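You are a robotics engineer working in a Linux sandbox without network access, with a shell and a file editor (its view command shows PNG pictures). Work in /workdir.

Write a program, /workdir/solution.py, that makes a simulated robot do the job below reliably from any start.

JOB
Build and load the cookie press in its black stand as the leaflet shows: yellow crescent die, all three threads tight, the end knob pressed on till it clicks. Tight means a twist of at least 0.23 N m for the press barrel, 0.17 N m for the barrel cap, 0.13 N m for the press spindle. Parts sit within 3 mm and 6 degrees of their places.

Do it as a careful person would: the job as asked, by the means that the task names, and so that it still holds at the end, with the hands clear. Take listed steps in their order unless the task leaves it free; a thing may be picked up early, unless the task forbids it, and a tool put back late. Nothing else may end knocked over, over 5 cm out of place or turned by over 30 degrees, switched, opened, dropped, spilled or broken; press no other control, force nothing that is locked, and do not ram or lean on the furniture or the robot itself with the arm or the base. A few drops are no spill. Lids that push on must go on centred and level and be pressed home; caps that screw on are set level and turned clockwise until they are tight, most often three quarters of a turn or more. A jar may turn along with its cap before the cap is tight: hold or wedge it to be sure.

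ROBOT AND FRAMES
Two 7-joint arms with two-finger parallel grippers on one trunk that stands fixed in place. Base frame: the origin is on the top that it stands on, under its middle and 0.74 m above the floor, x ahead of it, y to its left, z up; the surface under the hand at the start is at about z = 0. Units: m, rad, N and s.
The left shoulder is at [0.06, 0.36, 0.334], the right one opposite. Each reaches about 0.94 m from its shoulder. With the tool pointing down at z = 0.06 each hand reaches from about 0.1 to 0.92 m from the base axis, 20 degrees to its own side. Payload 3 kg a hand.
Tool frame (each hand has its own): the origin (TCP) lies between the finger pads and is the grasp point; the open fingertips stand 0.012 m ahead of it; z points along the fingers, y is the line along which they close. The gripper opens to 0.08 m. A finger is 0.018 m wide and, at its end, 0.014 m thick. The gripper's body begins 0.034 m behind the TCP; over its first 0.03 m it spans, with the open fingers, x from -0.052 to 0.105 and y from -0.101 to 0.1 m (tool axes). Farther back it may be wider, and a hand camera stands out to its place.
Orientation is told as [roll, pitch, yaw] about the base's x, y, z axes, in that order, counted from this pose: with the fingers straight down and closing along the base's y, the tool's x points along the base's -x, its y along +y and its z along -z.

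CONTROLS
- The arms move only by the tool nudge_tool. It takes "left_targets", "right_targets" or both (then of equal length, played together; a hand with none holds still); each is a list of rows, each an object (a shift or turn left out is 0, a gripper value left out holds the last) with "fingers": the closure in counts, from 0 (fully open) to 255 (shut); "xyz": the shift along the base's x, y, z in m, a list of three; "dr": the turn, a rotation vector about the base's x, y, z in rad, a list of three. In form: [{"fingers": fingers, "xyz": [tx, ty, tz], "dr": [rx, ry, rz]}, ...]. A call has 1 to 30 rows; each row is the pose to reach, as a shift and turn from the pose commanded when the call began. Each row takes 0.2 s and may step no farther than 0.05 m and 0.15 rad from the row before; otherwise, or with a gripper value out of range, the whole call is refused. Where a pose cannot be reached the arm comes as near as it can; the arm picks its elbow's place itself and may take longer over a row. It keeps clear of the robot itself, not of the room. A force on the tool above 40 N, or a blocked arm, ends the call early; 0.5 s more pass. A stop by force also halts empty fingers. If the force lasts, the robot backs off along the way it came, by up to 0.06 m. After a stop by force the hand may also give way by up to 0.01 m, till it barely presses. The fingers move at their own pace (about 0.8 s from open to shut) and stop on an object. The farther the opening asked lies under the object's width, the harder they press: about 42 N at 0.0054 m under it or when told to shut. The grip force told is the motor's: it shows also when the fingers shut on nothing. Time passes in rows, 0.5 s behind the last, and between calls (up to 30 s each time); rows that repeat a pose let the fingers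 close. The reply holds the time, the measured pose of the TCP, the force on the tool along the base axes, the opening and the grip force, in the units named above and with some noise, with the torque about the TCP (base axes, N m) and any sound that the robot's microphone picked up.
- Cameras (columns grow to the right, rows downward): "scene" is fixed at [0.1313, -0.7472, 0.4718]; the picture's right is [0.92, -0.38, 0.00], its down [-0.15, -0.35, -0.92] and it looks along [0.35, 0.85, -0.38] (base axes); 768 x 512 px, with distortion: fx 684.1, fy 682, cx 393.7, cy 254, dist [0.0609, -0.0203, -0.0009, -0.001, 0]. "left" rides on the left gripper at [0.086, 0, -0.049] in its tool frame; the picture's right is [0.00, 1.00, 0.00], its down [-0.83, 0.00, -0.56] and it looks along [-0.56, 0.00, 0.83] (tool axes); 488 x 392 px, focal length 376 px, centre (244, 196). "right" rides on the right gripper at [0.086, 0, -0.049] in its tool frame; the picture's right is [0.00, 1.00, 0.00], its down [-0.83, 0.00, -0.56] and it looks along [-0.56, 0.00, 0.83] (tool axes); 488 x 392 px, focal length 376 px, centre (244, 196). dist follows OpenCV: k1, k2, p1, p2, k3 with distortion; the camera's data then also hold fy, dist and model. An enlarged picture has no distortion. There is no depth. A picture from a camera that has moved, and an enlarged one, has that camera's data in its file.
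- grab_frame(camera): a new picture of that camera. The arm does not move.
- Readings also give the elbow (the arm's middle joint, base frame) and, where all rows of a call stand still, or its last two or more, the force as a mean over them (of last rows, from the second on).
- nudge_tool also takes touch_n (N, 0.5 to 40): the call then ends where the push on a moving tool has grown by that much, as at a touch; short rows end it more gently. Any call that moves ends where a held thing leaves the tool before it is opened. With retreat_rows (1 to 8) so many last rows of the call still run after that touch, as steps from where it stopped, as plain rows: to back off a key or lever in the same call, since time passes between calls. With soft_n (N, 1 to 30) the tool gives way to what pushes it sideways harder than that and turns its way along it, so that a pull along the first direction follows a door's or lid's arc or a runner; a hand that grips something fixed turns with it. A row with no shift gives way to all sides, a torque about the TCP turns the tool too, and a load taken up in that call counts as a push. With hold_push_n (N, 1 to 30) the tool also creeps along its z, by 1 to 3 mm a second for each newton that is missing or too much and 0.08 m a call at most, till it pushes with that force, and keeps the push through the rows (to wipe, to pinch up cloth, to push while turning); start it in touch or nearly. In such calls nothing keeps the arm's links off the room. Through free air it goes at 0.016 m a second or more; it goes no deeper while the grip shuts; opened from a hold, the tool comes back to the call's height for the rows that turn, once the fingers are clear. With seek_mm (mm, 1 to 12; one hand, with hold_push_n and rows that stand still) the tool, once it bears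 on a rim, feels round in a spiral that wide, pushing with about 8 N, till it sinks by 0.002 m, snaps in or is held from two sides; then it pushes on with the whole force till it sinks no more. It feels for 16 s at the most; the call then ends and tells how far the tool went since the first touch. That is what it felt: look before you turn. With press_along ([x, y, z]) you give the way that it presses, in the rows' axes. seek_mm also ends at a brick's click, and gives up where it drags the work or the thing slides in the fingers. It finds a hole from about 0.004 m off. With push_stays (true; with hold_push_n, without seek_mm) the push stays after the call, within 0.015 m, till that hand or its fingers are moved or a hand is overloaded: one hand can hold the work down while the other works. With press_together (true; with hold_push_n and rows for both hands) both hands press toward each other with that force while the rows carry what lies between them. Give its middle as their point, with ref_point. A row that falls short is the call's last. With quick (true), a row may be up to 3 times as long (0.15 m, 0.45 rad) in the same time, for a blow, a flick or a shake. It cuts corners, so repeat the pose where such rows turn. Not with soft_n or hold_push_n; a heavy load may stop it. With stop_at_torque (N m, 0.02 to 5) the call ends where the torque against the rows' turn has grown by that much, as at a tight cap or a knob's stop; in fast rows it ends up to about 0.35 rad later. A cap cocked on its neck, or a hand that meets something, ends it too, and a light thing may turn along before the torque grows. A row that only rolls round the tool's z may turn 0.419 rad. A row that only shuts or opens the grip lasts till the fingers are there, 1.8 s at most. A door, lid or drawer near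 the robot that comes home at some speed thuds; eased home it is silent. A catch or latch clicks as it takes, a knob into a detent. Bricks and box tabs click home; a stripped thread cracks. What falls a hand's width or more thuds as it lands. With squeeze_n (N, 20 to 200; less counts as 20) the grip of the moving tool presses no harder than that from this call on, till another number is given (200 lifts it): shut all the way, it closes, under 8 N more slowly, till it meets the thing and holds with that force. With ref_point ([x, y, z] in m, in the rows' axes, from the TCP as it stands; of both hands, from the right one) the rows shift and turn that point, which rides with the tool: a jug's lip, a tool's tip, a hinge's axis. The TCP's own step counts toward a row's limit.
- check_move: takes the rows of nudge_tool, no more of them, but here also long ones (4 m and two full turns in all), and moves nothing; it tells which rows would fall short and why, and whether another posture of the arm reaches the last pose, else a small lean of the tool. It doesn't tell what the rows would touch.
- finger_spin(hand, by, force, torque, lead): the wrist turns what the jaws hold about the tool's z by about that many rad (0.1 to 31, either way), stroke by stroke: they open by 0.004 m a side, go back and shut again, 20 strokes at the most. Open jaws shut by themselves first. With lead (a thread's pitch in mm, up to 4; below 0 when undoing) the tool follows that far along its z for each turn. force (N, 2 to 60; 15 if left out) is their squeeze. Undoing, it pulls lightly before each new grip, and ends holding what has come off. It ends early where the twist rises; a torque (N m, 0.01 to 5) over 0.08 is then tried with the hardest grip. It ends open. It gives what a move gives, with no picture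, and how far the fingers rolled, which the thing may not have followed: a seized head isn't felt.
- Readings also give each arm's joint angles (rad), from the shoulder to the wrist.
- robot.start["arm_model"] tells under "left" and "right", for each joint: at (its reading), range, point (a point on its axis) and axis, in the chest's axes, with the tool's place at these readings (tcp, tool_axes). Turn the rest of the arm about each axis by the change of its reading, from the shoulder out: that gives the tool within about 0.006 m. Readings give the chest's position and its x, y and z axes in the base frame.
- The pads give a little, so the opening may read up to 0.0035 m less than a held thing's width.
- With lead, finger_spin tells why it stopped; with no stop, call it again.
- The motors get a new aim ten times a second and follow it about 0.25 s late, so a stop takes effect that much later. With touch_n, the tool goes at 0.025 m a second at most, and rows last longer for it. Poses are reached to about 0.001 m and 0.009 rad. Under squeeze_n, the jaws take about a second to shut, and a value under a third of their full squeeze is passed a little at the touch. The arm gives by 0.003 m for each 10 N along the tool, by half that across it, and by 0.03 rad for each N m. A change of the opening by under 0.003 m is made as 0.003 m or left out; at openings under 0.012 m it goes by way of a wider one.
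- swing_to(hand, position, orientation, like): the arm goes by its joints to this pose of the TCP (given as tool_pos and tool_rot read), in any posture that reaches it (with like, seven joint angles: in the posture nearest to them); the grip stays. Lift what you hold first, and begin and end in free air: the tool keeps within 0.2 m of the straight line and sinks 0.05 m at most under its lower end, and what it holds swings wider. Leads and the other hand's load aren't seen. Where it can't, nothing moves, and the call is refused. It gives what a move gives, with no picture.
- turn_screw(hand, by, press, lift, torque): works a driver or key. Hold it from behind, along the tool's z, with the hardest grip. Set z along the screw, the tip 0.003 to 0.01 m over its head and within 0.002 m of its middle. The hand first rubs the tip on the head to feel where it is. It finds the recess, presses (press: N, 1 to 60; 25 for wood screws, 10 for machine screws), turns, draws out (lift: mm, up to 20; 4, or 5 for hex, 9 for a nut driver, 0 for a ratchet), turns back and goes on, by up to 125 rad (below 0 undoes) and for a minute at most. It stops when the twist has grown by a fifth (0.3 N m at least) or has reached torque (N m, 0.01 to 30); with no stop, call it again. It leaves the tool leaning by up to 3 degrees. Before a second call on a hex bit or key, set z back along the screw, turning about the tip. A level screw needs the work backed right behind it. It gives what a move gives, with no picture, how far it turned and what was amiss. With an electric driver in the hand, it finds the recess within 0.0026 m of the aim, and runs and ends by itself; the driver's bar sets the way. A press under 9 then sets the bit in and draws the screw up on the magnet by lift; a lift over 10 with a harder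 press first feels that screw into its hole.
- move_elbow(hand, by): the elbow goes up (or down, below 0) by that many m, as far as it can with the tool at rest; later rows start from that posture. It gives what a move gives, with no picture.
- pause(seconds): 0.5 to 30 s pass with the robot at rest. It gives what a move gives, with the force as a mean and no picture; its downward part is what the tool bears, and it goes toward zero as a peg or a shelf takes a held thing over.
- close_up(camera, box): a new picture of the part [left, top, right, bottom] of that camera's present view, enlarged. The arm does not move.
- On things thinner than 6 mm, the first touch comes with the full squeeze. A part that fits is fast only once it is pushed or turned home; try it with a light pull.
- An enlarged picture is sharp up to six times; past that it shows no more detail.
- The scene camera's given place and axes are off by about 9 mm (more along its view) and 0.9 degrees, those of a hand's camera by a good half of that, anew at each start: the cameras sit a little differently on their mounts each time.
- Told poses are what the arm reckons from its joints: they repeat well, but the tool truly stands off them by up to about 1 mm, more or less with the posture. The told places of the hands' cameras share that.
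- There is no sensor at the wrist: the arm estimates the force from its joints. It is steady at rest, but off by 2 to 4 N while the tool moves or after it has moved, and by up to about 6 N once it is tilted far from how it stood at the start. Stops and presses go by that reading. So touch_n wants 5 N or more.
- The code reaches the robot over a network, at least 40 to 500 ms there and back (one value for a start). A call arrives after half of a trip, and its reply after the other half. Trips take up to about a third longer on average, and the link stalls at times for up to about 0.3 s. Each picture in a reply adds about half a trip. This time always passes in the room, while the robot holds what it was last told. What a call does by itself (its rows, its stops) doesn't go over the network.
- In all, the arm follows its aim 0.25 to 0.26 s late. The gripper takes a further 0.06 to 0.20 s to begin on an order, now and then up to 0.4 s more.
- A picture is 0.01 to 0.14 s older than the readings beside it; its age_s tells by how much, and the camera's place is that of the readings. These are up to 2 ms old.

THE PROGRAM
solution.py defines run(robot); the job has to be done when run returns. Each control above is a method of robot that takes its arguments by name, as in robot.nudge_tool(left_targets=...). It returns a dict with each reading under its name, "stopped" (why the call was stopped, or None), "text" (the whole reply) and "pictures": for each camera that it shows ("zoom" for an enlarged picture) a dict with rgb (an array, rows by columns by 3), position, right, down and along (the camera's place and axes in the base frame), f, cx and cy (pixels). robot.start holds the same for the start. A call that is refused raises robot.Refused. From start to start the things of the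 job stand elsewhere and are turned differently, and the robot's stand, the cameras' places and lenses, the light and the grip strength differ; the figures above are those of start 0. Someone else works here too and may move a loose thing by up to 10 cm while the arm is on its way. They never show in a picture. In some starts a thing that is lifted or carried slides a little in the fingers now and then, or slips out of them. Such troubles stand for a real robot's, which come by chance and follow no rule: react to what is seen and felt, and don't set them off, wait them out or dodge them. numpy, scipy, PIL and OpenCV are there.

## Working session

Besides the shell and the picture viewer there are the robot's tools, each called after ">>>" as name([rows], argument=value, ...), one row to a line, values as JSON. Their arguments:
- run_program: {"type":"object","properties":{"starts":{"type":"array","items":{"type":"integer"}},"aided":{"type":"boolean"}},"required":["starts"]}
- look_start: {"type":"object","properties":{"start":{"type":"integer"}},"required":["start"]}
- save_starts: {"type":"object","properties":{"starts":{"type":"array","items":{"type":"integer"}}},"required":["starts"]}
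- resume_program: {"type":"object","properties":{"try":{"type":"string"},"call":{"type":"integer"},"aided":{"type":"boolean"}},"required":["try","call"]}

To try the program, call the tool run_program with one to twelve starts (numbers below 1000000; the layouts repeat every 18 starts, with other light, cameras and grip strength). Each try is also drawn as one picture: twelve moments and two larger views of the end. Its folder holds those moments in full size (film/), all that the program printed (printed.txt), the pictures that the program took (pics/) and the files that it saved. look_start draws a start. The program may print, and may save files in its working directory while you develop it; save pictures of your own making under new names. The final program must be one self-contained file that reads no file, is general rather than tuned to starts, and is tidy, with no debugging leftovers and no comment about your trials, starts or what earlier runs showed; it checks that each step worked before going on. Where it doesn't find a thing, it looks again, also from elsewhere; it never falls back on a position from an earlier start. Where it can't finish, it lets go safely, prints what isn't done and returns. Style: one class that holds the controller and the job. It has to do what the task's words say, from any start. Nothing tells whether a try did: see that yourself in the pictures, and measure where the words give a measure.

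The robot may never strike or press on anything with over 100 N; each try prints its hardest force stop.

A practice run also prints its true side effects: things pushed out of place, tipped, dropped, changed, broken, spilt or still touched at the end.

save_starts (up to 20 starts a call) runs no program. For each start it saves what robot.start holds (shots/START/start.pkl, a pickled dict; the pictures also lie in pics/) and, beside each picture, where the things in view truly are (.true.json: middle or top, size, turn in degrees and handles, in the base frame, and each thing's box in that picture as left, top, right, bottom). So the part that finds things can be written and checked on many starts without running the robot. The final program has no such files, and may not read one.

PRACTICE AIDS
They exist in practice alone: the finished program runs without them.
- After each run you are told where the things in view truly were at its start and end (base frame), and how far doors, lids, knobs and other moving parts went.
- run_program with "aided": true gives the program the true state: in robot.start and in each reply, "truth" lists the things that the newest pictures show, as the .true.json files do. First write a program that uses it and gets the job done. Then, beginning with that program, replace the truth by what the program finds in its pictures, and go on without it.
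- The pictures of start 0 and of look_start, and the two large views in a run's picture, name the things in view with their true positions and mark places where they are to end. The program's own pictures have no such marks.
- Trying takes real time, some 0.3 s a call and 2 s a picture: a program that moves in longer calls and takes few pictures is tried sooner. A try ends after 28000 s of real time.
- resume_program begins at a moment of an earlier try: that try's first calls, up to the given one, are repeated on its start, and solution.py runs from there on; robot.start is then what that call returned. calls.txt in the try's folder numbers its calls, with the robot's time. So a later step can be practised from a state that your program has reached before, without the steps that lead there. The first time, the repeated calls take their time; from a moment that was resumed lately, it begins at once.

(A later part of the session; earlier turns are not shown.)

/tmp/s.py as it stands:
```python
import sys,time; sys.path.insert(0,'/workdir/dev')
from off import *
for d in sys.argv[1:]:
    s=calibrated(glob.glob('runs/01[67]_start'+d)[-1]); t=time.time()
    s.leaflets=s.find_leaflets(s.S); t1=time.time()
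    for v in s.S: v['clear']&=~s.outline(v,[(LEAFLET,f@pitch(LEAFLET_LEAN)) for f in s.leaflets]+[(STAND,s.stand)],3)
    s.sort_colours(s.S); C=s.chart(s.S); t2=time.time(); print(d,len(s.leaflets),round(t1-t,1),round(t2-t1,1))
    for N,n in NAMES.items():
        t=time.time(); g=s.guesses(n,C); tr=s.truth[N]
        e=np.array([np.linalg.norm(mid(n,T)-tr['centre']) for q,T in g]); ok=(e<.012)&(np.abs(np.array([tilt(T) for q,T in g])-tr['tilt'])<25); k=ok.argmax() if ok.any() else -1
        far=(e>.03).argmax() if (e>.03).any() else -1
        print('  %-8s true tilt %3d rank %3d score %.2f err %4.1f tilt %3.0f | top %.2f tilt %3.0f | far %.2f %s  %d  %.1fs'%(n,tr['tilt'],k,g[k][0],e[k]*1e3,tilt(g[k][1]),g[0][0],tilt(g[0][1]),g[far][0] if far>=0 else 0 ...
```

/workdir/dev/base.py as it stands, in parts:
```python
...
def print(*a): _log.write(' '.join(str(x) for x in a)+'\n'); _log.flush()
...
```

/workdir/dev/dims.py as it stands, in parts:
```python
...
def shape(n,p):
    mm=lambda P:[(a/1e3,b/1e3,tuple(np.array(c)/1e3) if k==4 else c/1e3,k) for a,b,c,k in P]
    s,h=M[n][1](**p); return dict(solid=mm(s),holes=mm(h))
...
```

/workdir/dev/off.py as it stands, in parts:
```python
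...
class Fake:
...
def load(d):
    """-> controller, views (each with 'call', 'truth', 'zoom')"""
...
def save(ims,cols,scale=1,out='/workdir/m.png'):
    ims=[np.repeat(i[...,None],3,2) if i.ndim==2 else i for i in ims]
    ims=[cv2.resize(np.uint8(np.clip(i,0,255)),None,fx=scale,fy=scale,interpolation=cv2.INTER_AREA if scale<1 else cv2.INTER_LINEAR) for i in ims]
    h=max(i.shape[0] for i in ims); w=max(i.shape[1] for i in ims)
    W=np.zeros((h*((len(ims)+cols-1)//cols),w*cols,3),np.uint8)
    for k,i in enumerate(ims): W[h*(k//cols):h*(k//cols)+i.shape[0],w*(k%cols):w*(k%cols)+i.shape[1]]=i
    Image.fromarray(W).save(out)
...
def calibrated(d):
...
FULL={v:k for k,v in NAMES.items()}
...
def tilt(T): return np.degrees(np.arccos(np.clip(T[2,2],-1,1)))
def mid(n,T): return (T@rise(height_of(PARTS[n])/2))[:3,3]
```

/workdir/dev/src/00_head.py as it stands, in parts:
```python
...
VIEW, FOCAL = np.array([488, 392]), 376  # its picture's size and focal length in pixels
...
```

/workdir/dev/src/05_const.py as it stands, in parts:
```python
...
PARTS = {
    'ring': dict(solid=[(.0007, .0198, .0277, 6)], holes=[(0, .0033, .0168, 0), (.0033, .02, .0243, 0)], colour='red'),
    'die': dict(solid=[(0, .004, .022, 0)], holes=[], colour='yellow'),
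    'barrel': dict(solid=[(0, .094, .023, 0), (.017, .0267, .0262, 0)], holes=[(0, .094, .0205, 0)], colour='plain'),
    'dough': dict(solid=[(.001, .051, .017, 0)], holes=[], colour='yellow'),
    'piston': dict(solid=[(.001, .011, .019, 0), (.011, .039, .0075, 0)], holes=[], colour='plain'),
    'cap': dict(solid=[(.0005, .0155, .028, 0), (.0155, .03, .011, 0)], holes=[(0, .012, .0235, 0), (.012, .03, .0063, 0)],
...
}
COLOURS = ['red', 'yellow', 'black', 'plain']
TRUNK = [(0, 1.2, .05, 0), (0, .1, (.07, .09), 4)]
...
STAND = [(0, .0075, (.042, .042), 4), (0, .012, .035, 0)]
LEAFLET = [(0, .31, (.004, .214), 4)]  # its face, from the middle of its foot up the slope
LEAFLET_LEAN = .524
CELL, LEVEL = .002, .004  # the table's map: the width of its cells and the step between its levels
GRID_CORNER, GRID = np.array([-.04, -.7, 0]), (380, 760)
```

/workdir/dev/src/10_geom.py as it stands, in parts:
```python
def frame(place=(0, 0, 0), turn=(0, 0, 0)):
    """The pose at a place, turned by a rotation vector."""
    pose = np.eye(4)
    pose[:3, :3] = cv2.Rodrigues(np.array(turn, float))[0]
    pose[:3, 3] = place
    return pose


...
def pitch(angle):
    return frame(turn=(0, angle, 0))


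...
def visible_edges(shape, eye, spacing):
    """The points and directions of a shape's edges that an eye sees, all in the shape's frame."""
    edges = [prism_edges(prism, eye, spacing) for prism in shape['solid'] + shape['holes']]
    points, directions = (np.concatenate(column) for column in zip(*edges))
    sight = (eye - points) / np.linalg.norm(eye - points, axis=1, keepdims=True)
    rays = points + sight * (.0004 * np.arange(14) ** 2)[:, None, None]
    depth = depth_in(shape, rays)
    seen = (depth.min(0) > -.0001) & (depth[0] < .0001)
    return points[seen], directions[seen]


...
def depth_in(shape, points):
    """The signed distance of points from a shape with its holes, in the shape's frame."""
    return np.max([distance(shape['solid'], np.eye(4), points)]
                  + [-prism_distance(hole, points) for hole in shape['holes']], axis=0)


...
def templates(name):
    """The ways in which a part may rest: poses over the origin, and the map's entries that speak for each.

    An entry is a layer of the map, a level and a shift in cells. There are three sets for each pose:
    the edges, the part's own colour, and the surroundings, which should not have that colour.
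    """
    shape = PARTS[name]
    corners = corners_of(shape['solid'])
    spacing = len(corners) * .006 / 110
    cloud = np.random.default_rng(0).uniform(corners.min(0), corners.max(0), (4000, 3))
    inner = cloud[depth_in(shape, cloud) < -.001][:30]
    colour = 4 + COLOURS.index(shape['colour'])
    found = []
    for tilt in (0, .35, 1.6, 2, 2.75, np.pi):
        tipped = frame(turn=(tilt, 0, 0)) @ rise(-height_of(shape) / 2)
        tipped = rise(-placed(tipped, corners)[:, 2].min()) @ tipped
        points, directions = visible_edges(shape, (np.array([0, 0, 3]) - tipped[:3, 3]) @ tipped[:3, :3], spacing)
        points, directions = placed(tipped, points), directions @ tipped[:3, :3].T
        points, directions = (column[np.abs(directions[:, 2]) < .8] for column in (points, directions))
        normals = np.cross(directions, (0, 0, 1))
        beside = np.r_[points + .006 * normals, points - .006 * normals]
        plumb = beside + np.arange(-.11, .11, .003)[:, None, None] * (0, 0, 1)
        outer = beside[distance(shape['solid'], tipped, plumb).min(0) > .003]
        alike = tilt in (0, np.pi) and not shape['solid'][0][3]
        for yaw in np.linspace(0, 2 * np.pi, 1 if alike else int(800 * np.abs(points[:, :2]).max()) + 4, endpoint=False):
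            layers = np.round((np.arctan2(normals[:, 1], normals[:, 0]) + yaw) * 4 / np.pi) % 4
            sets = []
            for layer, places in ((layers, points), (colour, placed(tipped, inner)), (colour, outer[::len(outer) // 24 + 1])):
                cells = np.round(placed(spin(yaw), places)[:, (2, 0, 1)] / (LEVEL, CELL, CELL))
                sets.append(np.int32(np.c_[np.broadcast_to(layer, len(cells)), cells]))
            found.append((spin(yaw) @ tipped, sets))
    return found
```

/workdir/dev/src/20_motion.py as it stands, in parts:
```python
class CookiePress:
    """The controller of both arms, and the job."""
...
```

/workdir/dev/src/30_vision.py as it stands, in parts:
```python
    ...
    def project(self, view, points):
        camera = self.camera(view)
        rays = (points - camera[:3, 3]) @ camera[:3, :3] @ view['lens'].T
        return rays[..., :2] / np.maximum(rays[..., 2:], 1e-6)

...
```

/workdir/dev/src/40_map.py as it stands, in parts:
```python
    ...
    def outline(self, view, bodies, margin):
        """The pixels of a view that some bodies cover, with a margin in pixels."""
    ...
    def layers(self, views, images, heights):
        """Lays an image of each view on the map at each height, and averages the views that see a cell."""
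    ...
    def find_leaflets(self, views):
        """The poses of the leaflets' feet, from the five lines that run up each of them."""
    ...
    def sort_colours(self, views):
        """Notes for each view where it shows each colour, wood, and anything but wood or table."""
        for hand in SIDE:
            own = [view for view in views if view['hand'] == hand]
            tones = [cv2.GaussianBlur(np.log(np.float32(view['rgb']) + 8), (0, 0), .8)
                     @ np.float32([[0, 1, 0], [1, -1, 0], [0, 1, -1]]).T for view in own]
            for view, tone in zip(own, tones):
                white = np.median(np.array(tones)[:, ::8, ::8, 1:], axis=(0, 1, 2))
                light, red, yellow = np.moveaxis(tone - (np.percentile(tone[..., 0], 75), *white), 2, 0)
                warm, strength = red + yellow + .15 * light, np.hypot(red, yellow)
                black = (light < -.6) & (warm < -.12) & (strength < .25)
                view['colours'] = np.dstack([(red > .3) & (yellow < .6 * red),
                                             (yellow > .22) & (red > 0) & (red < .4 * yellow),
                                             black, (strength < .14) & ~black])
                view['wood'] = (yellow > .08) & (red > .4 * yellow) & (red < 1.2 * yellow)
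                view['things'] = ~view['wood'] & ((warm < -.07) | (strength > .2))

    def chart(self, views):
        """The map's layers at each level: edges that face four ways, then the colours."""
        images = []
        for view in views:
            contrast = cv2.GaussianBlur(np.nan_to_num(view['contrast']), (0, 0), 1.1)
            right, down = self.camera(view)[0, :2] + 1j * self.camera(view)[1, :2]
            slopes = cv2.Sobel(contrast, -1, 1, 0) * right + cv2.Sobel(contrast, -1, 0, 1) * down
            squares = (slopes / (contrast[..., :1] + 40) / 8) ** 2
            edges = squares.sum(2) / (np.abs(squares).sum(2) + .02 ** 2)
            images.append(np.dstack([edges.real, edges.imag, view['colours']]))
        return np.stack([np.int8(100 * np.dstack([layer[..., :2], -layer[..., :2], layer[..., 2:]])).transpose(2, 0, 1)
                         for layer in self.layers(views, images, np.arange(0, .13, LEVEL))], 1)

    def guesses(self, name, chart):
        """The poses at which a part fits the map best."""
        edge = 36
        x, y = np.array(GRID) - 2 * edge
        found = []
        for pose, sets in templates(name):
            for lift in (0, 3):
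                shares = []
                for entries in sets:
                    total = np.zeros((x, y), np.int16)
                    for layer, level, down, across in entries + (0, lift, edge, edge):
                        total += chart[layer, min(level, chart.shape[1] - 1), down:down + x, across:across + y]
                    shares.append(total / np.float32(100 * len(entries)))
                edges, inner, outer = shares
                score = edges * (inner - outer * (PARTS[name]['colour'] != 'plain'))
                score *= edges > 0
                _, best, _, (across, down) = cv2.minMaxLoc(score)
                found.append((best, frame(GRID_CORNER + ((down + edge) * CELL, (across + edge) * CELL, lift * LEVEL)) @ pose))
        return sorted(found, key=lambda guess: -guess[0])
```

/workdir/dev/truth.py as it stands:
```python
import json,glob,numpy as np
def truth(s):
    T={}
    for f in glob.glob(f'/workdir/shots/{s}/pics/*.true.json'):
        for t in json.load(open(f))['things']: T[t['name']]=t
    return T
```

```bash
cd /workdir; python3 - <<'E'
p='/workdir/dev/src/40_map.py'; s=open(p).read()
s=s.replace("""        return np.stack([np.int8(100 * np.dstack([layer[..., :2], -layer[..., :2], layer[..., 2:]])).transpose(2, 0, 1)
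                         for layer in self.layers(views, images, np.arange(0, .13, LEVEL))], 1)
""","""        levels = [np.int8(100 * np.dstack([layer[..., :2], -layer[..., :2], layer[..., 2:]]))
                  for layer in self.layers(views, images, np.arange(0, .13, LEVEL))]
        return np.moveaxis(levels, 3, 0).copy()
""")
open(p,'w').write(s)
E
sed -i "s/glob.glob('runs\/01\[67\]_start'+d)\[-1\]/sorted(glob.glob('runs\/01[67]_start'+d))[-1]/" /tmp/s.py; python3 /tmp/s.py 0 1 3 5 7 11 15 16
```

```text
0 2 1.4 1.9
  ring     true tilt  14 rank   5 score 0.50 err  2.1 tilt  20 | top 0.53 tilt 180 | far 0.39 [ 0.362 -0.006  0.021]  332  0.9s
  die      true tilt   0 rank   1 score 0.62 err  4.0 tilt   0 | top 0.63 tilt 180 | far 0.28 [0.458 0.468 0.021]  172  0.4s
  barrel   true tilt  93 rank  19 score 0.20 err  4.7 tilt  92 | top 0.28 tilt  92 | far 0.28 [0.332 0.606 0.026]  316  0.9s
  dough    true tilt   0 rank   1 score 0.55 err  2.7 tilt   0 | top 0.55 tilt 180 | far 0.19 [0.24  0.27  0.018]  202  0.5s
  piston   true tilt  17 rank   0 score 0.53 err  1.0 tilt  20 | top 0.53 tilt  20 | far 0.29 [0.462 0.506 0.019]  180  0.4s
  cap      true tilt   0 rank   0 score 0.49 err  1.0 tilt  20 | top 0.49 tilt  20 | far 0.22 [0.342 0.67  0.026]  222  0.6s
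  spindle  true tilt   0 rank   0 score 0.28 err  3.3 tilt   0 | top 0.28 tilt   0 | far 0.21 [0.282 0.016 0.052]  280  0.6s
  handle   true tilt  16 rank   0 score 0.37 err  6.8 tilt   0 | top 0.37 tilt   0 | far 0.22 [ 0.234 -0.112  0.026]  468  1.1s
  knob     true tilt  29 rank   0 score 0.54 err  1.5 tilt  20 | top 0.54 tilt  20 | far 0.27 [0.364 0.196 0.01 ]  104  0.2s
1 2 1.3 1.7
  ring     true tilt   0 rank   4 score 0.51 err  1.1 tilt  20 | top 0.52 tilt 180 | far 0.35 [ 0.382 -0.114  0.01 ]  332  0.9s
  die      true tilt   0 rank   1 score 0.62 err  4.2 tilt   0 | top 0.63 tilt 180 | far 0.22 [0.46  0.366 0.021]  172  0.4s
  barrel   true tilt  93 rank  16 score 0.22 err  2.3 tilt  92 | top 0.28 tilt  92 | far 0.28 [0.326 0.508 0.026]  316  1.0s
  dough    true tilt   0 rank   0 score 0.50 err  2.7 tilt   0 | top 0.50 tilt   0 | far 0.19 [0.246 0.17  0.018]  202  0.6s
  piston   true tilt  18 rank   0 score 0.48 err  1.5 tilt  20 | top 0.48 tilt  20 | far 0.29 [0.346 0.376 0.031]  180  0.5s
  cap      true tilt   0 rank   0 score 0.50 err  1.0 tilt  20 | top 0.50 tilt  20 | far 0.23 [0.304 0.572 0.028]  222  0.7s
  spindle  true tilt   0 rank   0 score 0.25 err  3.3 tilt   0 | top 0.25 tilt   0 | far 0.21 [0.448 0.588 0.012]  280  0.7s
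  handle   true tilt   0 rank   1 score 0.41 err  3.6 tilt   0 | top 0.42 tilt 180 | far 0.21 [0.474 0.67  0.014]  468  1.2s
  knob     true tilt 171 rank  68 score 0.12 err  3.5 tilt 158 | top 0.26 tilt  92 | far 0.26 [0.348 0.08  0.01 ]  104  0.3s
3 2 1.2 1.8
  ring     true tilt   0 rank   0 score 0.57 err  0.8 tilt   0 | top 0.57 tilt   0 | far 0.37 [ 0.174 -0.184  0.021]  332  0.9s
  die      true tilt   0 rank   0 score 0.64 err  3.6 tilt  20 | top 0.64 tilt  20 | far 0.21 [0.408 0.316 0.021]  172  0.4s
  barrel   true tilt   0 rank   0 score 0.40 err  3.3 tilt   0 | top 0.40 tilt   0 | far 0.28 [0.282 0.458 0.026]  316  1.0s
  dough    true tilt   0 rank   0 score 0.53 err  2.7 tilt   0 | top 0.53 tilt   0 | far 0.21 [0.186 0.126 0.018]  202  0.5s
  piston   true tilt  15 rank   1 score 0.33 err  1.4 tilt  20 | top 0.33 tilt   0 | far 0.33 [0.342 0.006 0.018]  180  0.4s
  cap      true tilt  12 rank   0 score 0.51 err  4.4 tilt  20 | top 0.51 tilt  20 | far 0.21 [0.29  0.522 0.028]  222  0.6s
  spindle  true tilt   0 rank   0 score 0.29 err  3.3 tilt   0 | top 0.29 tilt   0 | far 0.20 [0.396 0.538 0.012]  280  0.6s
  handle   true tilt   0 rank   0 score 0.40 err  3.6 tilt   0 | top 0.40 tilt   0 | far 0.23 [0.278 0.67  0.014]  468  1.1s
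  knob     true tilt  28 rank   0 score 0.56 err  1.5 tilt  20 | top 0.56 tilt  20 | far 0.27 [ 0.356 -0.014  0.01 ]  104  0.2s
5 2 1.3 1.7
  ring     true tilt  15 rank   7 score 0.51 err  1.5 tilt  20 | top 0.53 tilt 180 | far 0.38 [ 0.274 -0.264  0.01 ]  332  0.9s
  die      true tilt   0 rank   0 score 0.65 err  3.6 tilt  20 | top 0.65 tilt  20 | far 0.27 [0.456 0.466 0.021]  172  0.4s
  barrel   true tilt  93 rank  30 score 0.19 err  2.3 tilt  92 | top 0.29 tilt  92 | far 0.29 [0.324 0.608 0.026]  316  1.0s
  dough    true tilt   0 rank   0 score 0.54 err  2.9 tilt   0 | top 0.54 tilt   0 | far 0.26 [0.454 0.466 0.029]  202  0.6s
  piston   true tilt   0 rank   0 score 0.43 err  2.5 tilt   0 | top 0.43 tilt   0 | far 0.30 [0.458 0.508 0.019]  180  0.5s
  cap      true tilt  11 rank   0 score 0.50 err  3.8 tilt  20 | top 0.50 tilt  20 | far 0.35 [0.408 0.252 0.018]  222  0.7s
  spindle  true tilt   0 rank   0 score 0.31 err  3.3 tilt   0 | top 0.31 tilt   0 | far 0.20 [0.448 0.684 0.012]  280  0.7s
  handle   true tilt   0 rank   1 score 0.41 err  4.3 tilt  20 | top 0.42 tilt 180 | far 0.15 [0.468 0.746 0.026]  468  1.2s
  knob     true tilt   0 rank   0 score 0.57 err  2.1 tilt  20 | top 0.57 tilt  20 | far 0.28 [0.382 0.252 0.022]  104  0.2s
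7 2 1.3 1.8
  ring     true tilt   0 rank   0 score 0.54 err  1.8 tilt  20 | top 0.54 tilt  20 | far 0.40 [ 0.4   -0.152  0.021]  332  0.9s
  die      true tilt   0 rank   0 score 0.62 err  4.1 tilt   0 | top 0.62 tilt   0 | far 0.23 [0.458 0.366 0.021]  172  0.4s
  barrel   true tilt   0 rank   0 score 0.37 err  3.3 tilt   0 | top 0.37 tilt   0 | far 0.28 [0.326 0.508 0.026]  316  0.9s
  dough    true tilt  91 rank   0 score 0.47 err  3.2 tilt  92 | top 0.47 tilt  92 | far 0.27 [0.454 0.372 0.029]  202  0.5s
  piston   true tilt  17 rank   0 score 0.51 err  1.4 tilt  20 | top 0.51 tilt  20 | far 0.28 [0.456 0.408 0.019]  180  0.4s
  cap      true tilt   0 rank   0 score 0.50 err  3.6 tilt   0 | top 0.50 tilt   0 | far 0.24 [0.3   0.572 0.028]  222  0.6s
  spindle  true tilt   0 rank   2 score 0.24 err  3.3 tilt   0 | top 0.25 tilt 158 | far 0.25 [ 0.3   -0.086  0.052]  280  0.7s
  handle   true tilt   0 rank   0 score 0.42 err  3.5 tilt   0 | top 0.42 tilt   0 | far 0.22 [0.472 0.668 0.014]  468  1.3s
  knob     true tilt   0 rank   0 score 0.57 err  1.7 tilt   0 | top 0.57 tilt   0 | far 0.28 [0.352 0.11  0.01 ]  104  0.2s
11 2 1.2 1.7
  ring     true tilt  11 rank   0 score 0.57 err  4.3 tilt  20 | top 0.57 tilt  20 | far 0.39 [ 0.35  -0.112  0.01 ]  332  0.9s
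  die      true tilt   0 rank   0 score 0.64 err  4.6 tilt   0 | top 0.64 tilt   0 | far 0.24 [0.408 0.418 0.021]  172  0.4s
  barrel   true tilt  93 rank   0 score 0.30 err  1.5 tilt  92 | top 0.30 tilt  92 | far 0.30 [0.282 0.556 0.026]  316  1.0s
  dough    true tilt  91 rank   0 score 0.53 err  3.2 tilt  92 | top 0.53 tilt  92 | far 0.24 [0.404 0.416 0.029]  202  0.5s
  piston   true tilt   0 rank   0 score 0.50 err  2.5 tilt   0 | top 0.50 tilt   0 | far 0.29 [0.214 0.676 0.031]  180  0.4s
  cap      true tilt   0 rank   0 score 0.48 err  1.0 tilt  20 | top 0.48 tilt  20 | far 0.23 [0.296 0.622 0.026]  222  0.6s
  spindle  true tilt   0 rank   0 score 0.31 err  3.3 tilt   0 | top 0.31 tilt   0 | far 0.22 [ 0.24  -0.044  0.064]  280  0.6s
  handle   true tilt   0 rank   1 score 0.41 err  3.6 tilt   0 | top 0.43 tilt 180 | far 0.20 [0.422 0.71  0.014]  468  1.1s
  knob     true tilt 180 rank   5 score 0.58 err  1.4 tilt 180 | top 0.61 tilt   0 | far 0.25 [0.29  0.144 0.01 ]  104  0.2s
15 2 1.2 1.5
  ring     true tilt  12 rank   4 score 0.52 err  3.7 tilt  20 | top 0.53 tilt 180 | far 0.36 [ 0.338 -0.016  0.01 ]  332  0.8s
  die      true tilt   0 rank   1 score 0.64 err  4.2 tilt   0 | top 0.65 tilt 180 | far 0.24 [0.408 0.468 0.021]  172  0.4s
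  barrel   true tilt 100 rank  22 score 0.19 err  7.8 tilt  92 | top 0.28 tilt  92 | far 0.28 [0.344 0.568 0.026]  316  0.8s
  dough    true tilt   0 rank   1 score 0.55 err  2.7 tilt   0 | top 0.56 tilt 180 | far 0.20 [0.226 0.288 0.018]  202  0.4s
  piston   true tilt  18 rank   0 score 0.47 err  2.2 tilt  20 | top 0.47 tilt  20 | far 0.29 [0.414 0.506 0.019]  180  0.4s
  cap      true tilt  15 rank   0 score 0.58 err  2.3 tilt  20 | top 0.58 tilt  20 | far 0.22 [0.294 0.67  0.026]  222  0.5s
  spindle  true tilt   0 rank   0 score 0.29 err  3.4 tilt   0 | top 0.29 tilt   0 | far 0.22 [ 0.176 -0.088  0.052]  280  0.6s
  handle   true tilt  10 rank   0 score 0.33 err  3.8 tilt   0 | top 0.33 tilt   0 | far 0.19 [0.272 0.698 0.014]  468  1.0s
  knob     true tilt   0 rank   0 score 0.55 err  3.2 tilt   0 | top 0.55 tilt   0 | far 0.27 [0.342 0.188 0.01 ]  104  0.2s
16 2 1.2 1.6
  ring     true tilt  14 rank   5 score 0.44 err  2.3 tilt  20 | top 0.47 tilt 180 | far 0.17 [0.302 0.668 0.032]  332  0.9s
  die      true tilt   0 rank   0 score 0.64 err  4.2 tilt   0 | top 0.64 tilt   0 | far 0.29 [0.456 0.466 0.021]  172  0.4s
  barrel   true tilt  93 rank   7 score 0.26 err  2.1 tilt  92 | top 0.29 tilt  92 | far 0.29 [0.332 0.606 0.026]  316  1.0s
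  dough    true tilt   0 rank   1 score 0.55 err  2.5 tilt   0 | top 0.55 tilt 180 | far 0.26 [0.454 0.468 0.029]  202  0.5s
  piston   true tilt  17 rank   0 score 0.48 err  0.1 tilt  20 | top 0.48 tilt  20 | far 0.27 [0.462 0.504 0.019]  180  0.4s
  cap      true tilt  12 rank   0 score 0.42 err  3.9 tilt  20 | top 0.42 tilt  20 | far 0.27 [0.378 0.184 0.018]  222  0.6s
  spindle  true tilt   0 rank   0 score 0.25 err  3.3 tilt   0 | top 0.25 tilt   0 | far 0.20 [0.354 0.642 0.012]  280  0.6s
  handle   true tilt   0 rank   0 score 0.46 err  3.6 tilt   0 | top 0.46 tilt   0 | far 0.17 [0.454 0.746 0.026]  468  1.1s
  knob     true tilt 180 rank   1 score 0.60 err  1.7 tilt 180 | top 0.62 tilt   0 | far 0.27 [0.352 0.186 0.022]  104  0.2s
```

```bash
cd /workdir; cat > /tmp/c.py <<'E'
import sys,time; sys.path.insert(0,'/workdir/dev')
from off import *
ims=[]
for a in sys.argv[1:]:
    d,n=a.split(':'); s=calibrated(sorted(glob.glob('runs/01[67]_start'+d))[-1]); c=np.array(s.truth[FULL[n]]['centre']); print(a,c,s.stand[:2,3]); k=0
    for v in s.S:
        u=s.project(v,c)
        if 10<u[0]<478 and 10<u[1]<382 and k<6: ims.append(cv2.resize(cv2.getRectSubPix(v['rgb'],(110,110),u.tolist()),None,fx=2.4,fy=2.4,interpolation=cv2.INTER_CUBIC)); k+=1
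    ims+=[np.zeros((264,264,3))]*(6-k)
save(ims,6)
E
python3 /tmp/c.py 1:knob 0:barrel 5:barrel 15:barrel 7:spindle
```

```text
1:knob [ 0.453 -0.227  0.009] [ 0.3298 -0.0202]
0:barrel [0.327 0.362 0.033] [0.3297 0.0805]
5:barrel [0.532 0.319 0.025] [0.3301 0.0808]
15:barrel [0.32  0.423 0.031] [0.2801 0.0799]
7:spindle [ 0.36  -0.31   0.063] [ 0.3299 -0.0201]
```

View /workdir/m.png

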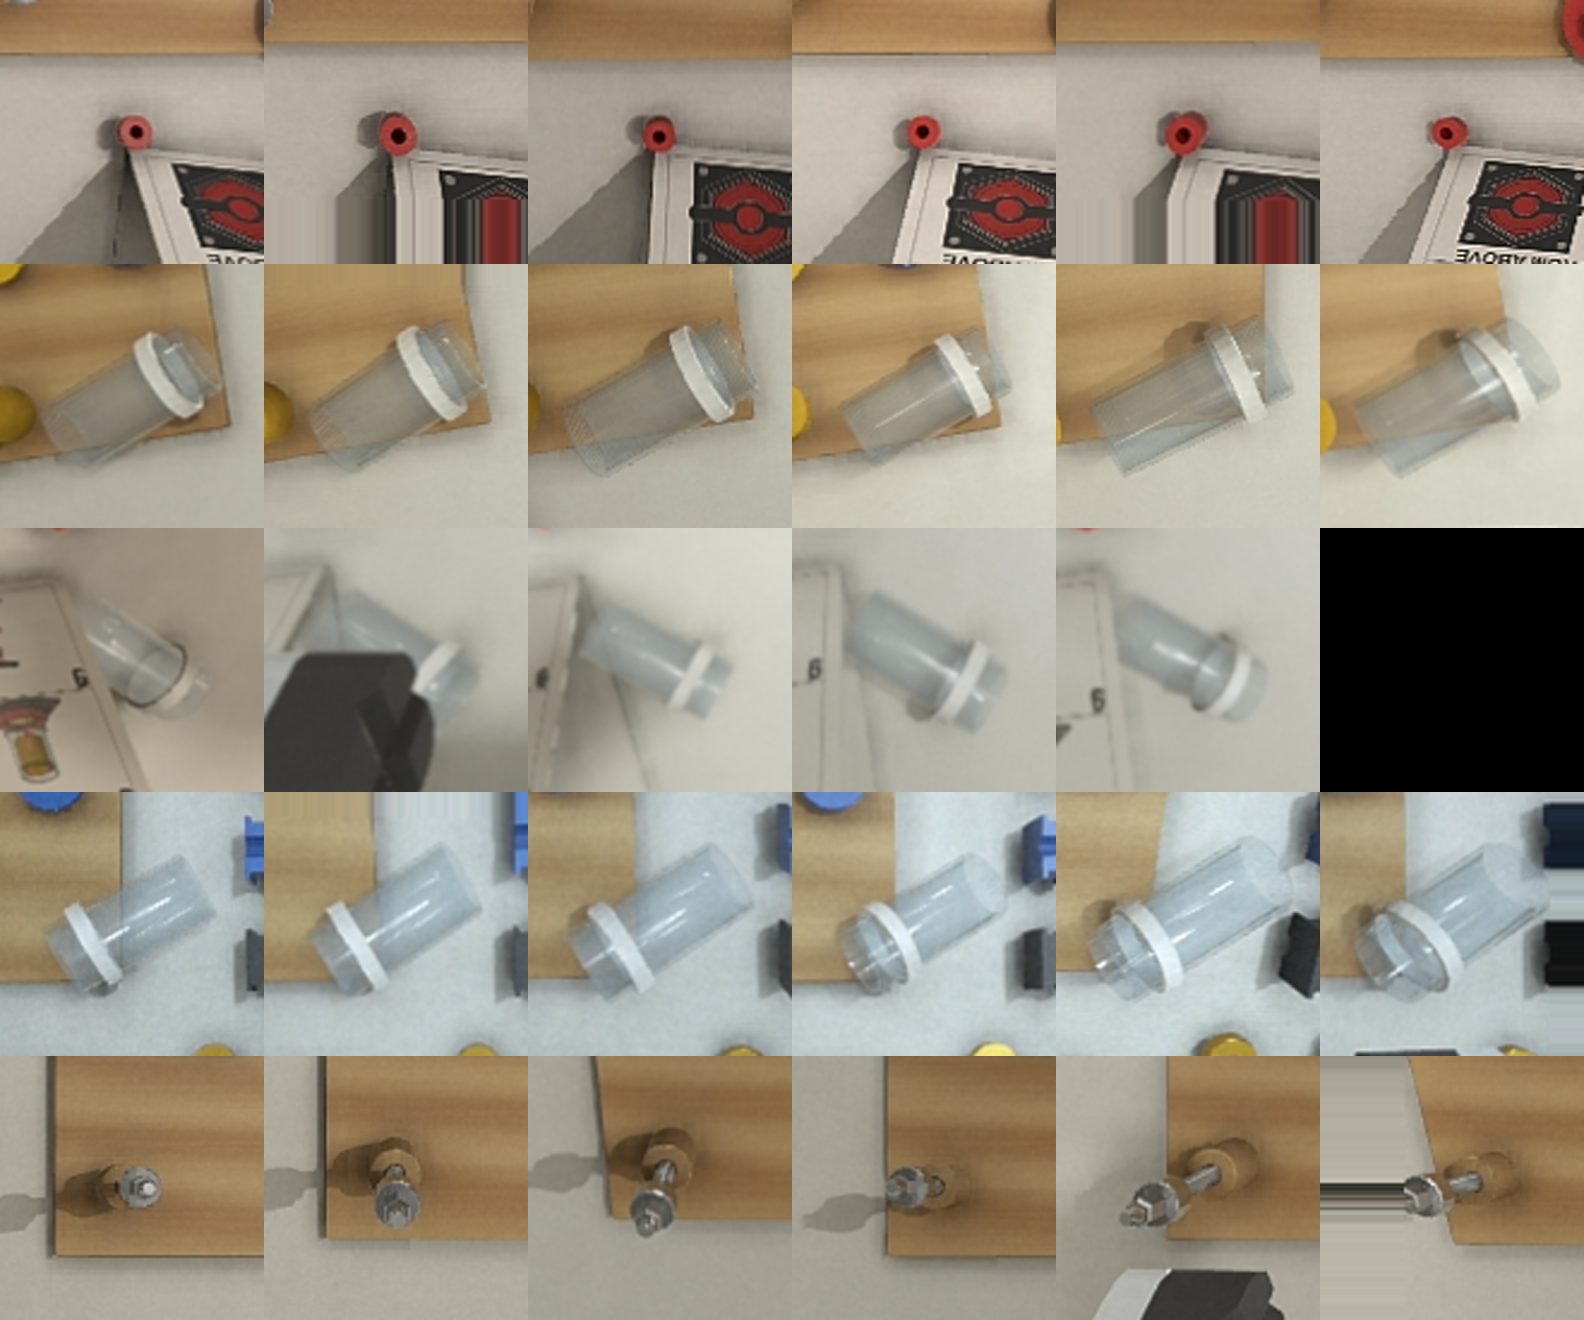

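```bash
cd /workdir; python3 - <<'E'
p='/workdir/dev/src/40_map.py'; s=open(p).read()
s=s[:s.index("    def guesses(")]
s+='''    def match_map(self, name, chart, corner, size):
        """For each way in which a part may rest, its pose over a corner cell and its scores from there on."""
        for pose, sets in templates(name):
            for lift in (0, 3):
                shares = []
                for entries in sets:
                    total = np.zeros(size, np.int16)
                    for layer, level, x, y in (entries + (0, lift, *corner)).tolist():
                        total += chart[layer, level, x:x + size[0], y:y + size[1]]
                    shares.append(total / np.float32(100 * len(entries)))
                edges, inner, outer = shares
                scores = np.maximum(edges, 0) * (inner - outer * (PARTS[name]['colour'] in ('red', 'yellow', 'black')))
                yield frame(GRID_CORNER + (*(CELL * np.array(corner)), LEVEL * lift)) @ pose, scores

    def guesses(self, name, chart):
        """Poses of a part that fit the map well, with their scores: a few unlike ones at each of the best places."""
        border = 40
        best = functools.reduce(np.maximum, (scores for _, scores in self.match_map(
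            name, chart, (border, border), np.array(GRID) - 2 * border)))
        found, enough = [], .6 * best.max()
        for _ in range(4):
            x, y = ndimage.maximum_position(best)
            if best[x, y] <= enough:
                break
            best[max(x - 8, 0):x + 9, max(y - 8, 0):y + 9] = 0
            near = [(scores.max(), frame((*np.multiply(ndimage.maximum_position(scores), CELL), 0)) @ pose)
                    for pose, scores in self.match_map(name, chart, (x + border - 5, y + border - 5), (11, 11))]
            unlike = []
            for score, pose in sorted(near, key=lambda guess: -guess[0]):
                if score > enough and all(pose[:3, 2] @ other[:3, 2] < .8 for _, other in unlike):
                    unlike.append((score, pose))
            found += unlike[:6]
        return found
'''
s=s.replace("""                                             black, (strength < .14) & ~black])""","""                                             black, (strength < .14) & (light > -.42), (strength < .14) & (warm < -.04) & ~black])""")
s=s.replace("+ .02 ** 2)","+ .012 ** 2)").replace("np.arange(0, .13, LEVEL)","np.arange(0, .136, LEVEL)")
open(p,'w').write(s)
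p='/workdir/dev/src/05_const.py'; s=open(p).read()
s=s.replace("holes=[(0, .094, .0205, 0)], colour='plain'","holes=[(0, .094, .023, 0)], colour='pale'").replace("(.011, .039, .0075, 0)], holes=[], colour='plain'","(.011, .039, .0075, 0)], holes=[], colour='pale'").replace("colour='plain'","colour='steel'").replace("'black', 'plain']","'black', 'pale', 'steel']")
s=s.replace("LEAFLET = [(0, .31, (.004, .214), 4)]","LEAFLET = [(.018, .31, (.001, .21), 4)]")
open(p,'w').write(s)
p='/workdir/dev/src/10_geom.py'; s=open(p).read()
s=s.replace("inner = cloud[depth_in(shape, cloud) < -.001][:30]","inner = cloud[depth_in(dict(shape, holes=[]) if name == 'barrel' else shape, cloud) < -.001][:30]")
open(p,'w').write(s)
p='/workdir/dev/off.py'; s=open(p).read()
s+='''
def cached(n):
    """calibrated controller of a recorded survey, with leaflets"""
    f='/tmp/cal_%s.pkl'%n
    if not os.path.exists(f):
        s=calibrated(sorted(glob.glob('/workdir/runs/01[67]_start%s'%n))[-1]); s.leaflets=s.find_leaflets(s.S)
        pickle.dump({k:v for k,v in s.__dict__.items() if k in('mount','stand','leaflets','S','V','truth','now')}|{'start':s.robot.start},open(f,'wb'))
    d=pickle.load(open(f,'rb')); r=Fake(); r.start=d.pop('start'); s=CookiePress(r); s.__dict__.update(d); return s
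ALL=[0,1,3,5,7,10,11,15,16]
'''
open(p,'w').write(s)
E
cat > /tmp/s.py <<'E'
import sys,time; sys.path.insert(0,'/workdir/dev')
from off import *
for d in sys.argv[2:] or ALL:
    s=cached(d)
    for v in s.S: v['clear']&=~s.outline(v,[(LEAFLET,f@pitch(LEAFLET_LEAN)) for f in s.leaflets]+[(STAND,s.stand)],0)
    s.sort_colours(s.S); C=s.chart(s.S); print(d)
    for n in sys.argv[1].split(',') if sys.argv[1]!='all' else PARTS:
        t=time.time(); g=s.guesses(n,C); tr=s.truth[FULL[n]]; R=[]
        for q,T in g:
            V=[v for v in s.S if (np.abs(s.project(v,mid(n,T))-VIEW/2)<VIEW/2-10).all()]
            F,sh=s.fit(PARTS[n],T,V,(.005,.004,.003,.002,.0015)); R.append((q*sh,q,sh,np.linalg.norm(mid(n,F)-tr['centre'])*1e3,tilt(F)))
        R.sort(reverse=True); far=[r for r in R if r[3]>15][:1]
        print('  %-7s %3d '%(n,tr['tilt']),' | '.join('%.2f %.2f e%4.1f t%3.0f'%r[1:] for r in R[:3]),' FAR',*('%.2f %.2f e%4.0f'%r[1:4] for r in far),len(g),'%.1fs'%(time.time()-t))
E
python3 /tmp/s.py barrel,spindle,piston,knob
```

```text
0
  barrel   93  0.24 0.40 e 1.3 t 92 | 0.23 0.16 e307.7 t 92 | 0.21 0.16 e300.1 t 91  FAR 0.23 0.16 e 308 7 1.9s
  spindle   0  0.21 0.41 e 0.8 t  0 | 0.19 0.21 e916.4 t173 | 0.17 0.20 e881.0 t160  FAR 0.19 0.21 e 916 5 1.0s
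  piston   17  0.50 0.59 e 0.6 t 17 | 0.35 0.32 e 7.4 t 17  FAR 2 0.5s
  knob     29  0.55 0.46 e 2.2 t 17 | 0.55 0.44 e 2.1 t 12 | 0.50 0.40 e 6.6 t171  FAR 6 0.4s
1
  barrel   93  0.25 0.35 e 1.5 t 91 | 0.20 0.27 e312.0 t 92 | 0.22 0.14 e212.4 t 89  FAR 0.20 0.27 e 312 6 1.9s
  spindle   0  0.20 0.33 e1039.8 t156 | 0.18 0.25 e981.0 t161 | 0.21 0.22 e917.6 t177  FAR 0.20 0.33 e1040 7 0.9s
  piston   18  0.47 0.54 e 1.0 t 18 | 0.30 0.38 e514.8 t 89 | 0.29 0.27 e11.3 t161  FAR 0.30 0.38 e 515 4 0.5s
  knob    171  0.61 0.66 e 0.7 t168 | 0.47 0.63 e 0.5 t169 | 0.61 0.42 e 3.8 t 12  FAR 6 0.4s
3
  barrel    0  0.27 0.17 e333.9 t 92 | 0.23 0.14 e175.9 t 95 | 0.20 0.15 e291.1 t 94  FAR 0.27 0.17 e 334 8 1.9s
  spindle   0  0.22 0.36 e 0.8 t  1 | 0.22 0.27 e987.0 t155 | 0.18 0.19 e982.1 t160  FAR 0.22 0.27 e 987 9 1.0s
  piston   15  0.35 0.53 e 0.3 t 15 | 0.31 0.34 e 6.2 t157 | 0.34 0.30 e11.9 t163  FAR 0.28 0.25 e1030 10 0.6s
  knob     28  0.57 0.41 e 1.4 t  8 | 0.55 0.41 e 1.6 t 15 | 0.49 0.33 e 5.7 t172  FAR 6 0.4s
5
  barrel   93  0.21 0.30 e 1.7 t 93 | 0.20 0.23 e283.6 t 98 | 0.15 0.21 e291.5 t 82  FAR 0.20 0.23 e 284 7 1.6s
  spindle   0  0.20 0.41 e 1.2 t  1 | 0.19 0.32 e946.8 t159 | 0.14 0.26 e940.5 t 21  FAR 0.19 0.32 e 947 12 0.9s
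  piston    0  0.46 0.47 e 0.7 t  1  FAR 1 0.4s
  knob      0  0.59 0.38 e 1.4 t 12 | 0.51 0.36 e 1.7 t  9 | 0.47 0.38 e 4.8 t166  FAR 6 0.4s
7
  barrel    0  0.21 0.25 e383.9 t 93 | 0.15 0.28 e377.4 t 95 | 0.19 0.19 e151.3 t 91  FAR 0.21 0.25 e 384 14 2.0s
  spindle   0  0.18 0.39 e 0.8 t  1 | 0.21 0.16 e921.3 t179 | 0.19 0.19 e885.4 t159  FAR 0.21 0.16 e 921 5 0.8s
  piston   17  0.47 0.60 e 0.5 t 18 | 0.35 0.32 e 7.3 t 15 | 0.32 0.29 e 8.0 t157  FAR 4 0.5s
  knob      0  0.58 0.40 e 2.1 t  4 | 0.50 0.43 e 5.8 t170 | 0.45 0.47 e 4.2 t173  FAR 6 0.3s
10
  barrel   93  0.31 0.41 e 0.9 t 92 | 0.23 0.15 e341.7 t 90 | 0.20 0.12 e213.9 t 91  FAR 0.23 0.15 e 342 5 1.5s
  spindle   0  0.21 0.38 e 1.4 t  0 | 0.19 0.31 e996.5 t157 | 0.18 0.27 e927.1 t 92  FAR 0.19 0.31 e 996 10 0.9s
  piston    0  0.55 0.57 e 0.4 t  0 | 0.45 0.57 e25.3 t168 | 0.40 0.55 e26.4 t172  FAR 0.45 0.57 e  25 3 0.4s
  knob     88  0.47 0.38 e 3.7 t 18 | 0.40 0.42 e 5.7 t161 | 0.42 0.37 e 1.7 t110  FAR 0.31 0.33 e 424 10 0.4s
11
  barrel   93  0.35 0.32 e 1.1 t 93 | 0.22 0.17 e219.0 t 94  FAR 0.22 0.17 e 219 2 1.5s
  spindle   0  0.23 0.36 e 1.4 t  0 | 0.19 0.29 e999.1 t158 | 0.18 0.26 e991.6 t 20  FAR 0.19 0.29 e 999 5 1.0s
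  piston    0  0.48 0.52 e 0.8 t  0 | 0.29 0.38 e20.2 t157 | 0.30 0.35 e459.3 t 90  FAR 0.29 0.38 e  20 3 0.6s
  knob    180  0.59 0.49 e 2.6 t171 | 0.62 0.38 e 1.1 t  9 | 0.42 0.35 e 3.6 t121  FAR 6 0.4s
15
  barrel  100  0.24 0.38 e 1.6 t 98 | 0.25 0.20 e255.7 t 92 | 0.26 0.14 e376.4 t 92  FAR 0.25 0.20 e 256 7 1.9s
  spindle   0  0.18 0.47 e948.6 t159 | 0.20 0.40 e 1.2 t  0 | 0.19 0.32 e946.7 t 21  FAR 0.18 0.47 e 949 6 0.9s
  piston   18  0.46 0.58 e 0.9 t 18 | 0.32 0.31 e 9.5 t 22 | 0.29 0.31 e 9.8 t156  FAR 3 0.5s
  knob      0  0.57 0.37 e 2.8 t  5 | 0.46 0.41 e 6.2 t172 | 0.38 0.34 e 1.8 t108  FAR 6 0.4s
16
  barrel   93  0.29 0.36 e 1.2 t 94 | 0.23 0.19 e224.6 t 93 | 0.20 0.20 e513.9 t  2  FAR 0.23 0.19 e 225 4 1.7s
  spindle   0  0.18 0.37 e 2.1 t  1 | 0.18 0.22 e276.0 t112 | 0.18 0.19 e880.8 t160  FAR 0.18 0.22 e 276 7 1.0s
  piston   17  0.47 0.48 e 0.9 t 19 | 0.30 0.35 e514.1 t 93 | 0.29 0.27 e 8.2 t158  FAR 0.30 0.35 e 514 3 0.6s
  knob    180  0.61 0.46 e 3.0 t177 | 0.64 0.33 e 0.5 t  3 | 0.40 0.29 e 0.4 t115  FAR 6 0.4s
```

```bash
cd /workdir; cat > dev/src/05_const.py <<'E'

# A prism is (bottom, top, half width, sides): 0 sides mean round, and a box has two half widths.
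# A part's frame lies in the middle of its underside, with z up as it sits in the press.
PARTS = {
    'ring': dict(solid=[(.0007, .0198, .0277, 6)], holes=[(0, .0033, .0168, 0), (.0033, .02, .0243, 0)], colour='red',
                 tilts=(0, .35, 1.57, 2.8, 3.14)),
    'die': dict(solid=[(0, .004, .022, 0)], holes=[], colour='yellow', tilts=(0, .35)),
    'barrel': dict(solid=[(0, .094, .023, 0), (.017, .0267, .0262, 0)], holes=[(0, .094, .0215, 0)], colour='pale',
                   tilts=(0, 1.63, 3.14)),
    'dough': dict(solid=[(.001, .051, .017, 0)], holes=[], colour='yellow', tilts=(0, .3, 1.57)),
    'piston': dict(solid=[(.001, .011, .019, 0), (.011, .039, .0075, 0)], holes=[], colour='pale', tilts=(0, .35, 1.95)),
    'cap': dict(solid=[(.0005, .0155, .028, 0), (.0155, .03, .011, 0)], holes=[(0, .012, .0235, 0), (.012, .03, .0063, 0)],
                colour='red', tilts=(0, .35, 1.57, 2.5, 3.14)),
    'spindle': dict(solid=[(0, .076, .005, 0), (.076, .085, .0112, 0), (.085, .099, .006, 6), (.099, .1085, .004, 0)],
                    holes=[], colour='steel', tilts=(0, 1.5)),
    'handle': dict(solid=[(.0005, .014, (.0445, .006), 4), (.0005, .014, .0142, 0)], holes=[(0, .014, .0063, 6)], colour='black',
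                   tilts=(0, .45, 1.57)),
    'knob': dict(solid=[(0, .013, .01, 0), (.013, .016, .008, 0)], holes=[(0, .01, .0043, 0)], colour='red',
                 tilts=(0, .5, 1.57, 3.14)),
}
COLOURS = ['red', 'yellow', 'black', 'pale', 'steel']
TRUNK = [(0, 1.2, .05, 0), (0, .1, (.07, .09), 4)]
ARM_BASE = [(0, .36, .07, 0)]
STAND = [(0, .0075, (.042, .042), 4), (0, .012, .035, 0)]
LEAFLET = [(.018, .31, (.001, .21), 4)]  # its face, from the middle of its foot up the slope
LEAFLET_LEAN = .524
CELL, LEVEL = .002, .004  # the table's map: the width of its cells and the step between its levels
GRID_CORNER, GRID = np.array([-.06, -.72, 0]), (390, 740)
E
python3 - <<'E'
p='/workdir/dev/src/10_geom.py'; s=open(p).read()
s=s.replace("inner = cloud[depth_in(dict(shape, holes=[]) if name == 'barrel' else shape, cloud) < -.001][:30]","inner = cloud[depth_in(shape, cloud) < -.0006][:30]")
s=s.replace("    for tilt in (0, .35, 1.6, 2, 2.75, np.pi):","    for tilt in shape['tilts']:")
s=s.replace("alike = tilt in (0, np.pi) and","alike = np.sin(tilt) < .1 and")
s=s.replace("    colour = 4 + COLOURS.index(shape['colour'])\n","    colour, foreign = (4 + COLOURS.index(word) for word in (shape['colour'], shape['colour'].replace('pale', 'steel')))\n")
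s=s.replace("(colour, outer[::","(foreign, outer[::")
s=s.replace("    seen = (depth.min(0) > -.0001) & (depth[0] < .0001)\n","    seen = ((depth.min(0) > -.0001) | shape.get('clear', False)) & (np.abs(depth[0]) < .0001)\n")
open(p,'w').write(s)
p='/workdir/dev/src/40_map.py'; s=open(p).read()
s=s.replace("(inner - outer * (PARTS[name]['colour'] in ('red', 'yellow', 'black')))","(inner - outer)")
open(p,'w').write(s)
E
rm /tmp/cal_*; python3 /tmp/s.py barrel,spindle; sed -i "s/tilts=(0, 1.63, 3.14))/tilts=(0, 1.63, 3.14), clear=True)/" dev/src/05_const.py;  python3 /tmp/s.py barrel
```

```text
0
  barrel   93  0.28 0.27 e216.9 t 98 | 0.28 0.16 e317.4 t 92 | 0.27 0.17 e527.5 t 95  FAR 0.28 0.27 e 217 8 0.9s
  spindle   0  0.20 0.41 e 0.8 t  0 | 0.13 0.17 e567.1 t 86  FAR 0.13 0.17 e 567 2 0.3s
1
  barrel   93  0.28 0.27 e102.1 t 98 | 0.24 0.22 e153.6 t 91 | 0.26 0.16 e296.4 t 93  FAR 0.28 0.27 e 102 6 0.7s
  spindle   0  0.18 0.41 e 1.7 t  1 | 0.12 0.21 e302.5 t 87 | 0.11 0.19 e660.3 t 82  FAR 0.12 0.21 e 303 3 0.4s
3
  barrel    0  0.40 0.36 e 1.5 t  1 | 0.27 0.18 e160.9 t 96 | 0.29 0.16 e162.4 t 96  FAR 0.27 0.18 e 161 6 0.7s
  spindle   0  0.22 0.36 e 0.8 t  1  FAR 1 0.3s
5
  barrel   93  0.32 0.27 e284.1 t 98 | 0.24 0.23 e285.9 t 97 | 0.29 0.14 e348.6 t 98  FAR 0.32 0.27 e 284 4 0.5s
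  spindle   0  0.20 0.40 e 1.4 t  1  FAR 1 0.3s
7
  barrel    0  0.37 0.35 e 1.6 t  0 | 0.28 0.26 e181.1 t 98 | 0.26 0.21 e224.6 t 90  FAR 0.28 0.26 e 181 4 0.6s
  spindle   0  0.18 0.39 e 0.8 t  1 | 0.11 0.19 e308.6 t 88  FAR 0.11 0.19 e 309 2 0.3s
10
  barrel   93  0.27 0.46 e 1.0 t 92 | 0.28 0.23 e112.8 t 95 | 0.21 0.25 e112.5 t 92  FAR 0.28 0.23 e 113 7 0.8s
  spindle   0  0.22 0.38 e 1.4 t  0  FAR 1 0.3s
11
  barrel   93  0.28 0.35 e 0.9 t 93 | 0.29 0.18 e136.0 t 95 | 0.27 0.19 e200.5 t 89  FAR 0.29 0.18 e 136 4 0.6s
  spindle   0  0.24 0.36 e 1.4 t  0  FAR 1 0.3s
15
  barrel  100  0.28 0.29 e143.7 t 93 | 0.32 0.21 e355.8 t 96 | 0.33 0.20 e367.9 t 96  FAR 0.28 0.29 e 144 7 0.8s
  spindle   0  0.21 0.40 e 1.2 t  0  FAR 1 0.3s
16
  barrel   93  0.27 0.30 e111.1 t 98 | 0.27 0.15 e228.6 t 93 | 0.27 0.13 e111.0 t 92  FAR 0.27 0.30 e 111 5 0.6s
  spindle   0  0.17 0.37 e 2.1 t  1 | 0.10 0.23 e784.1 t 90 | 0.10 0.21 e345.9 t 87  FAR 0.10 0.23 e 784 3 0.4s
0
  barrel   93  0.23 0.38 e 1.0 t 92 | 0.23 0.22 e215.7 t 98 | 0.15 0.23 e214.8 t 83  FAR 0.23 0.22 e 216 7 0.8s
1
  barrel   93  0.18 0.34 e 1.6 t 92 | 0.21 0.23 e102.9 t 98 | 0.19 0.19 e154.0 t 92  FAR 0.21 0.23 e 103 7 0.9s
3
  barrel    0  0.40 0.34 e 0.9 t  1 | 0.24 0.11 e176.7 t  2  FAR 0.24 0.11 e 177 2 0.5s
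5
  barrel   93  0.24 0.21 e283.6 t 98 | 0.21 0.17 e287.5 t 97 | 0.21 0.15 e292.5 t  2  FAR 0.24 0.21 e 284 10 1.0s
7
  barrel    0  0.37 0.34 e 0.8 t  0 | 0.22 0.11 e125.2 t  1  FAR 0.22 0.11 e 125 2 0.6s
10
  barrel   93  0.23 0.38 e 1.2 t 92 | 0.19 0.21 e113.1 t 92 | 0.24 0.15 e118.4 t 97  FAR 0.19 0.21 e 113 9 1.1s
11
  barrel   93  0.26 0.32 e 1.1 t 93 | 0.23 0.16 e136.8 t 96 | 0.21 0.16 e171.8 t 93  FAR 0.23 0.16 e 137 6 0.9s
15
  barrel  100  0.23 0.19 e147.1 t 94 | 0.24 0.17 e377.7 t 95 | 0.24 0.15 e254.4 t 91  FAR 0.23 0.19 e 147 9 1.0s
16
  barrel   93  0.22 0.25 e111.1 t 98 | 0.22 0.13 e226.9 t 94 | 0.14 0.16 e109.2 t 91  FAR 0.22 0.25 e 111 8 0.9s
```

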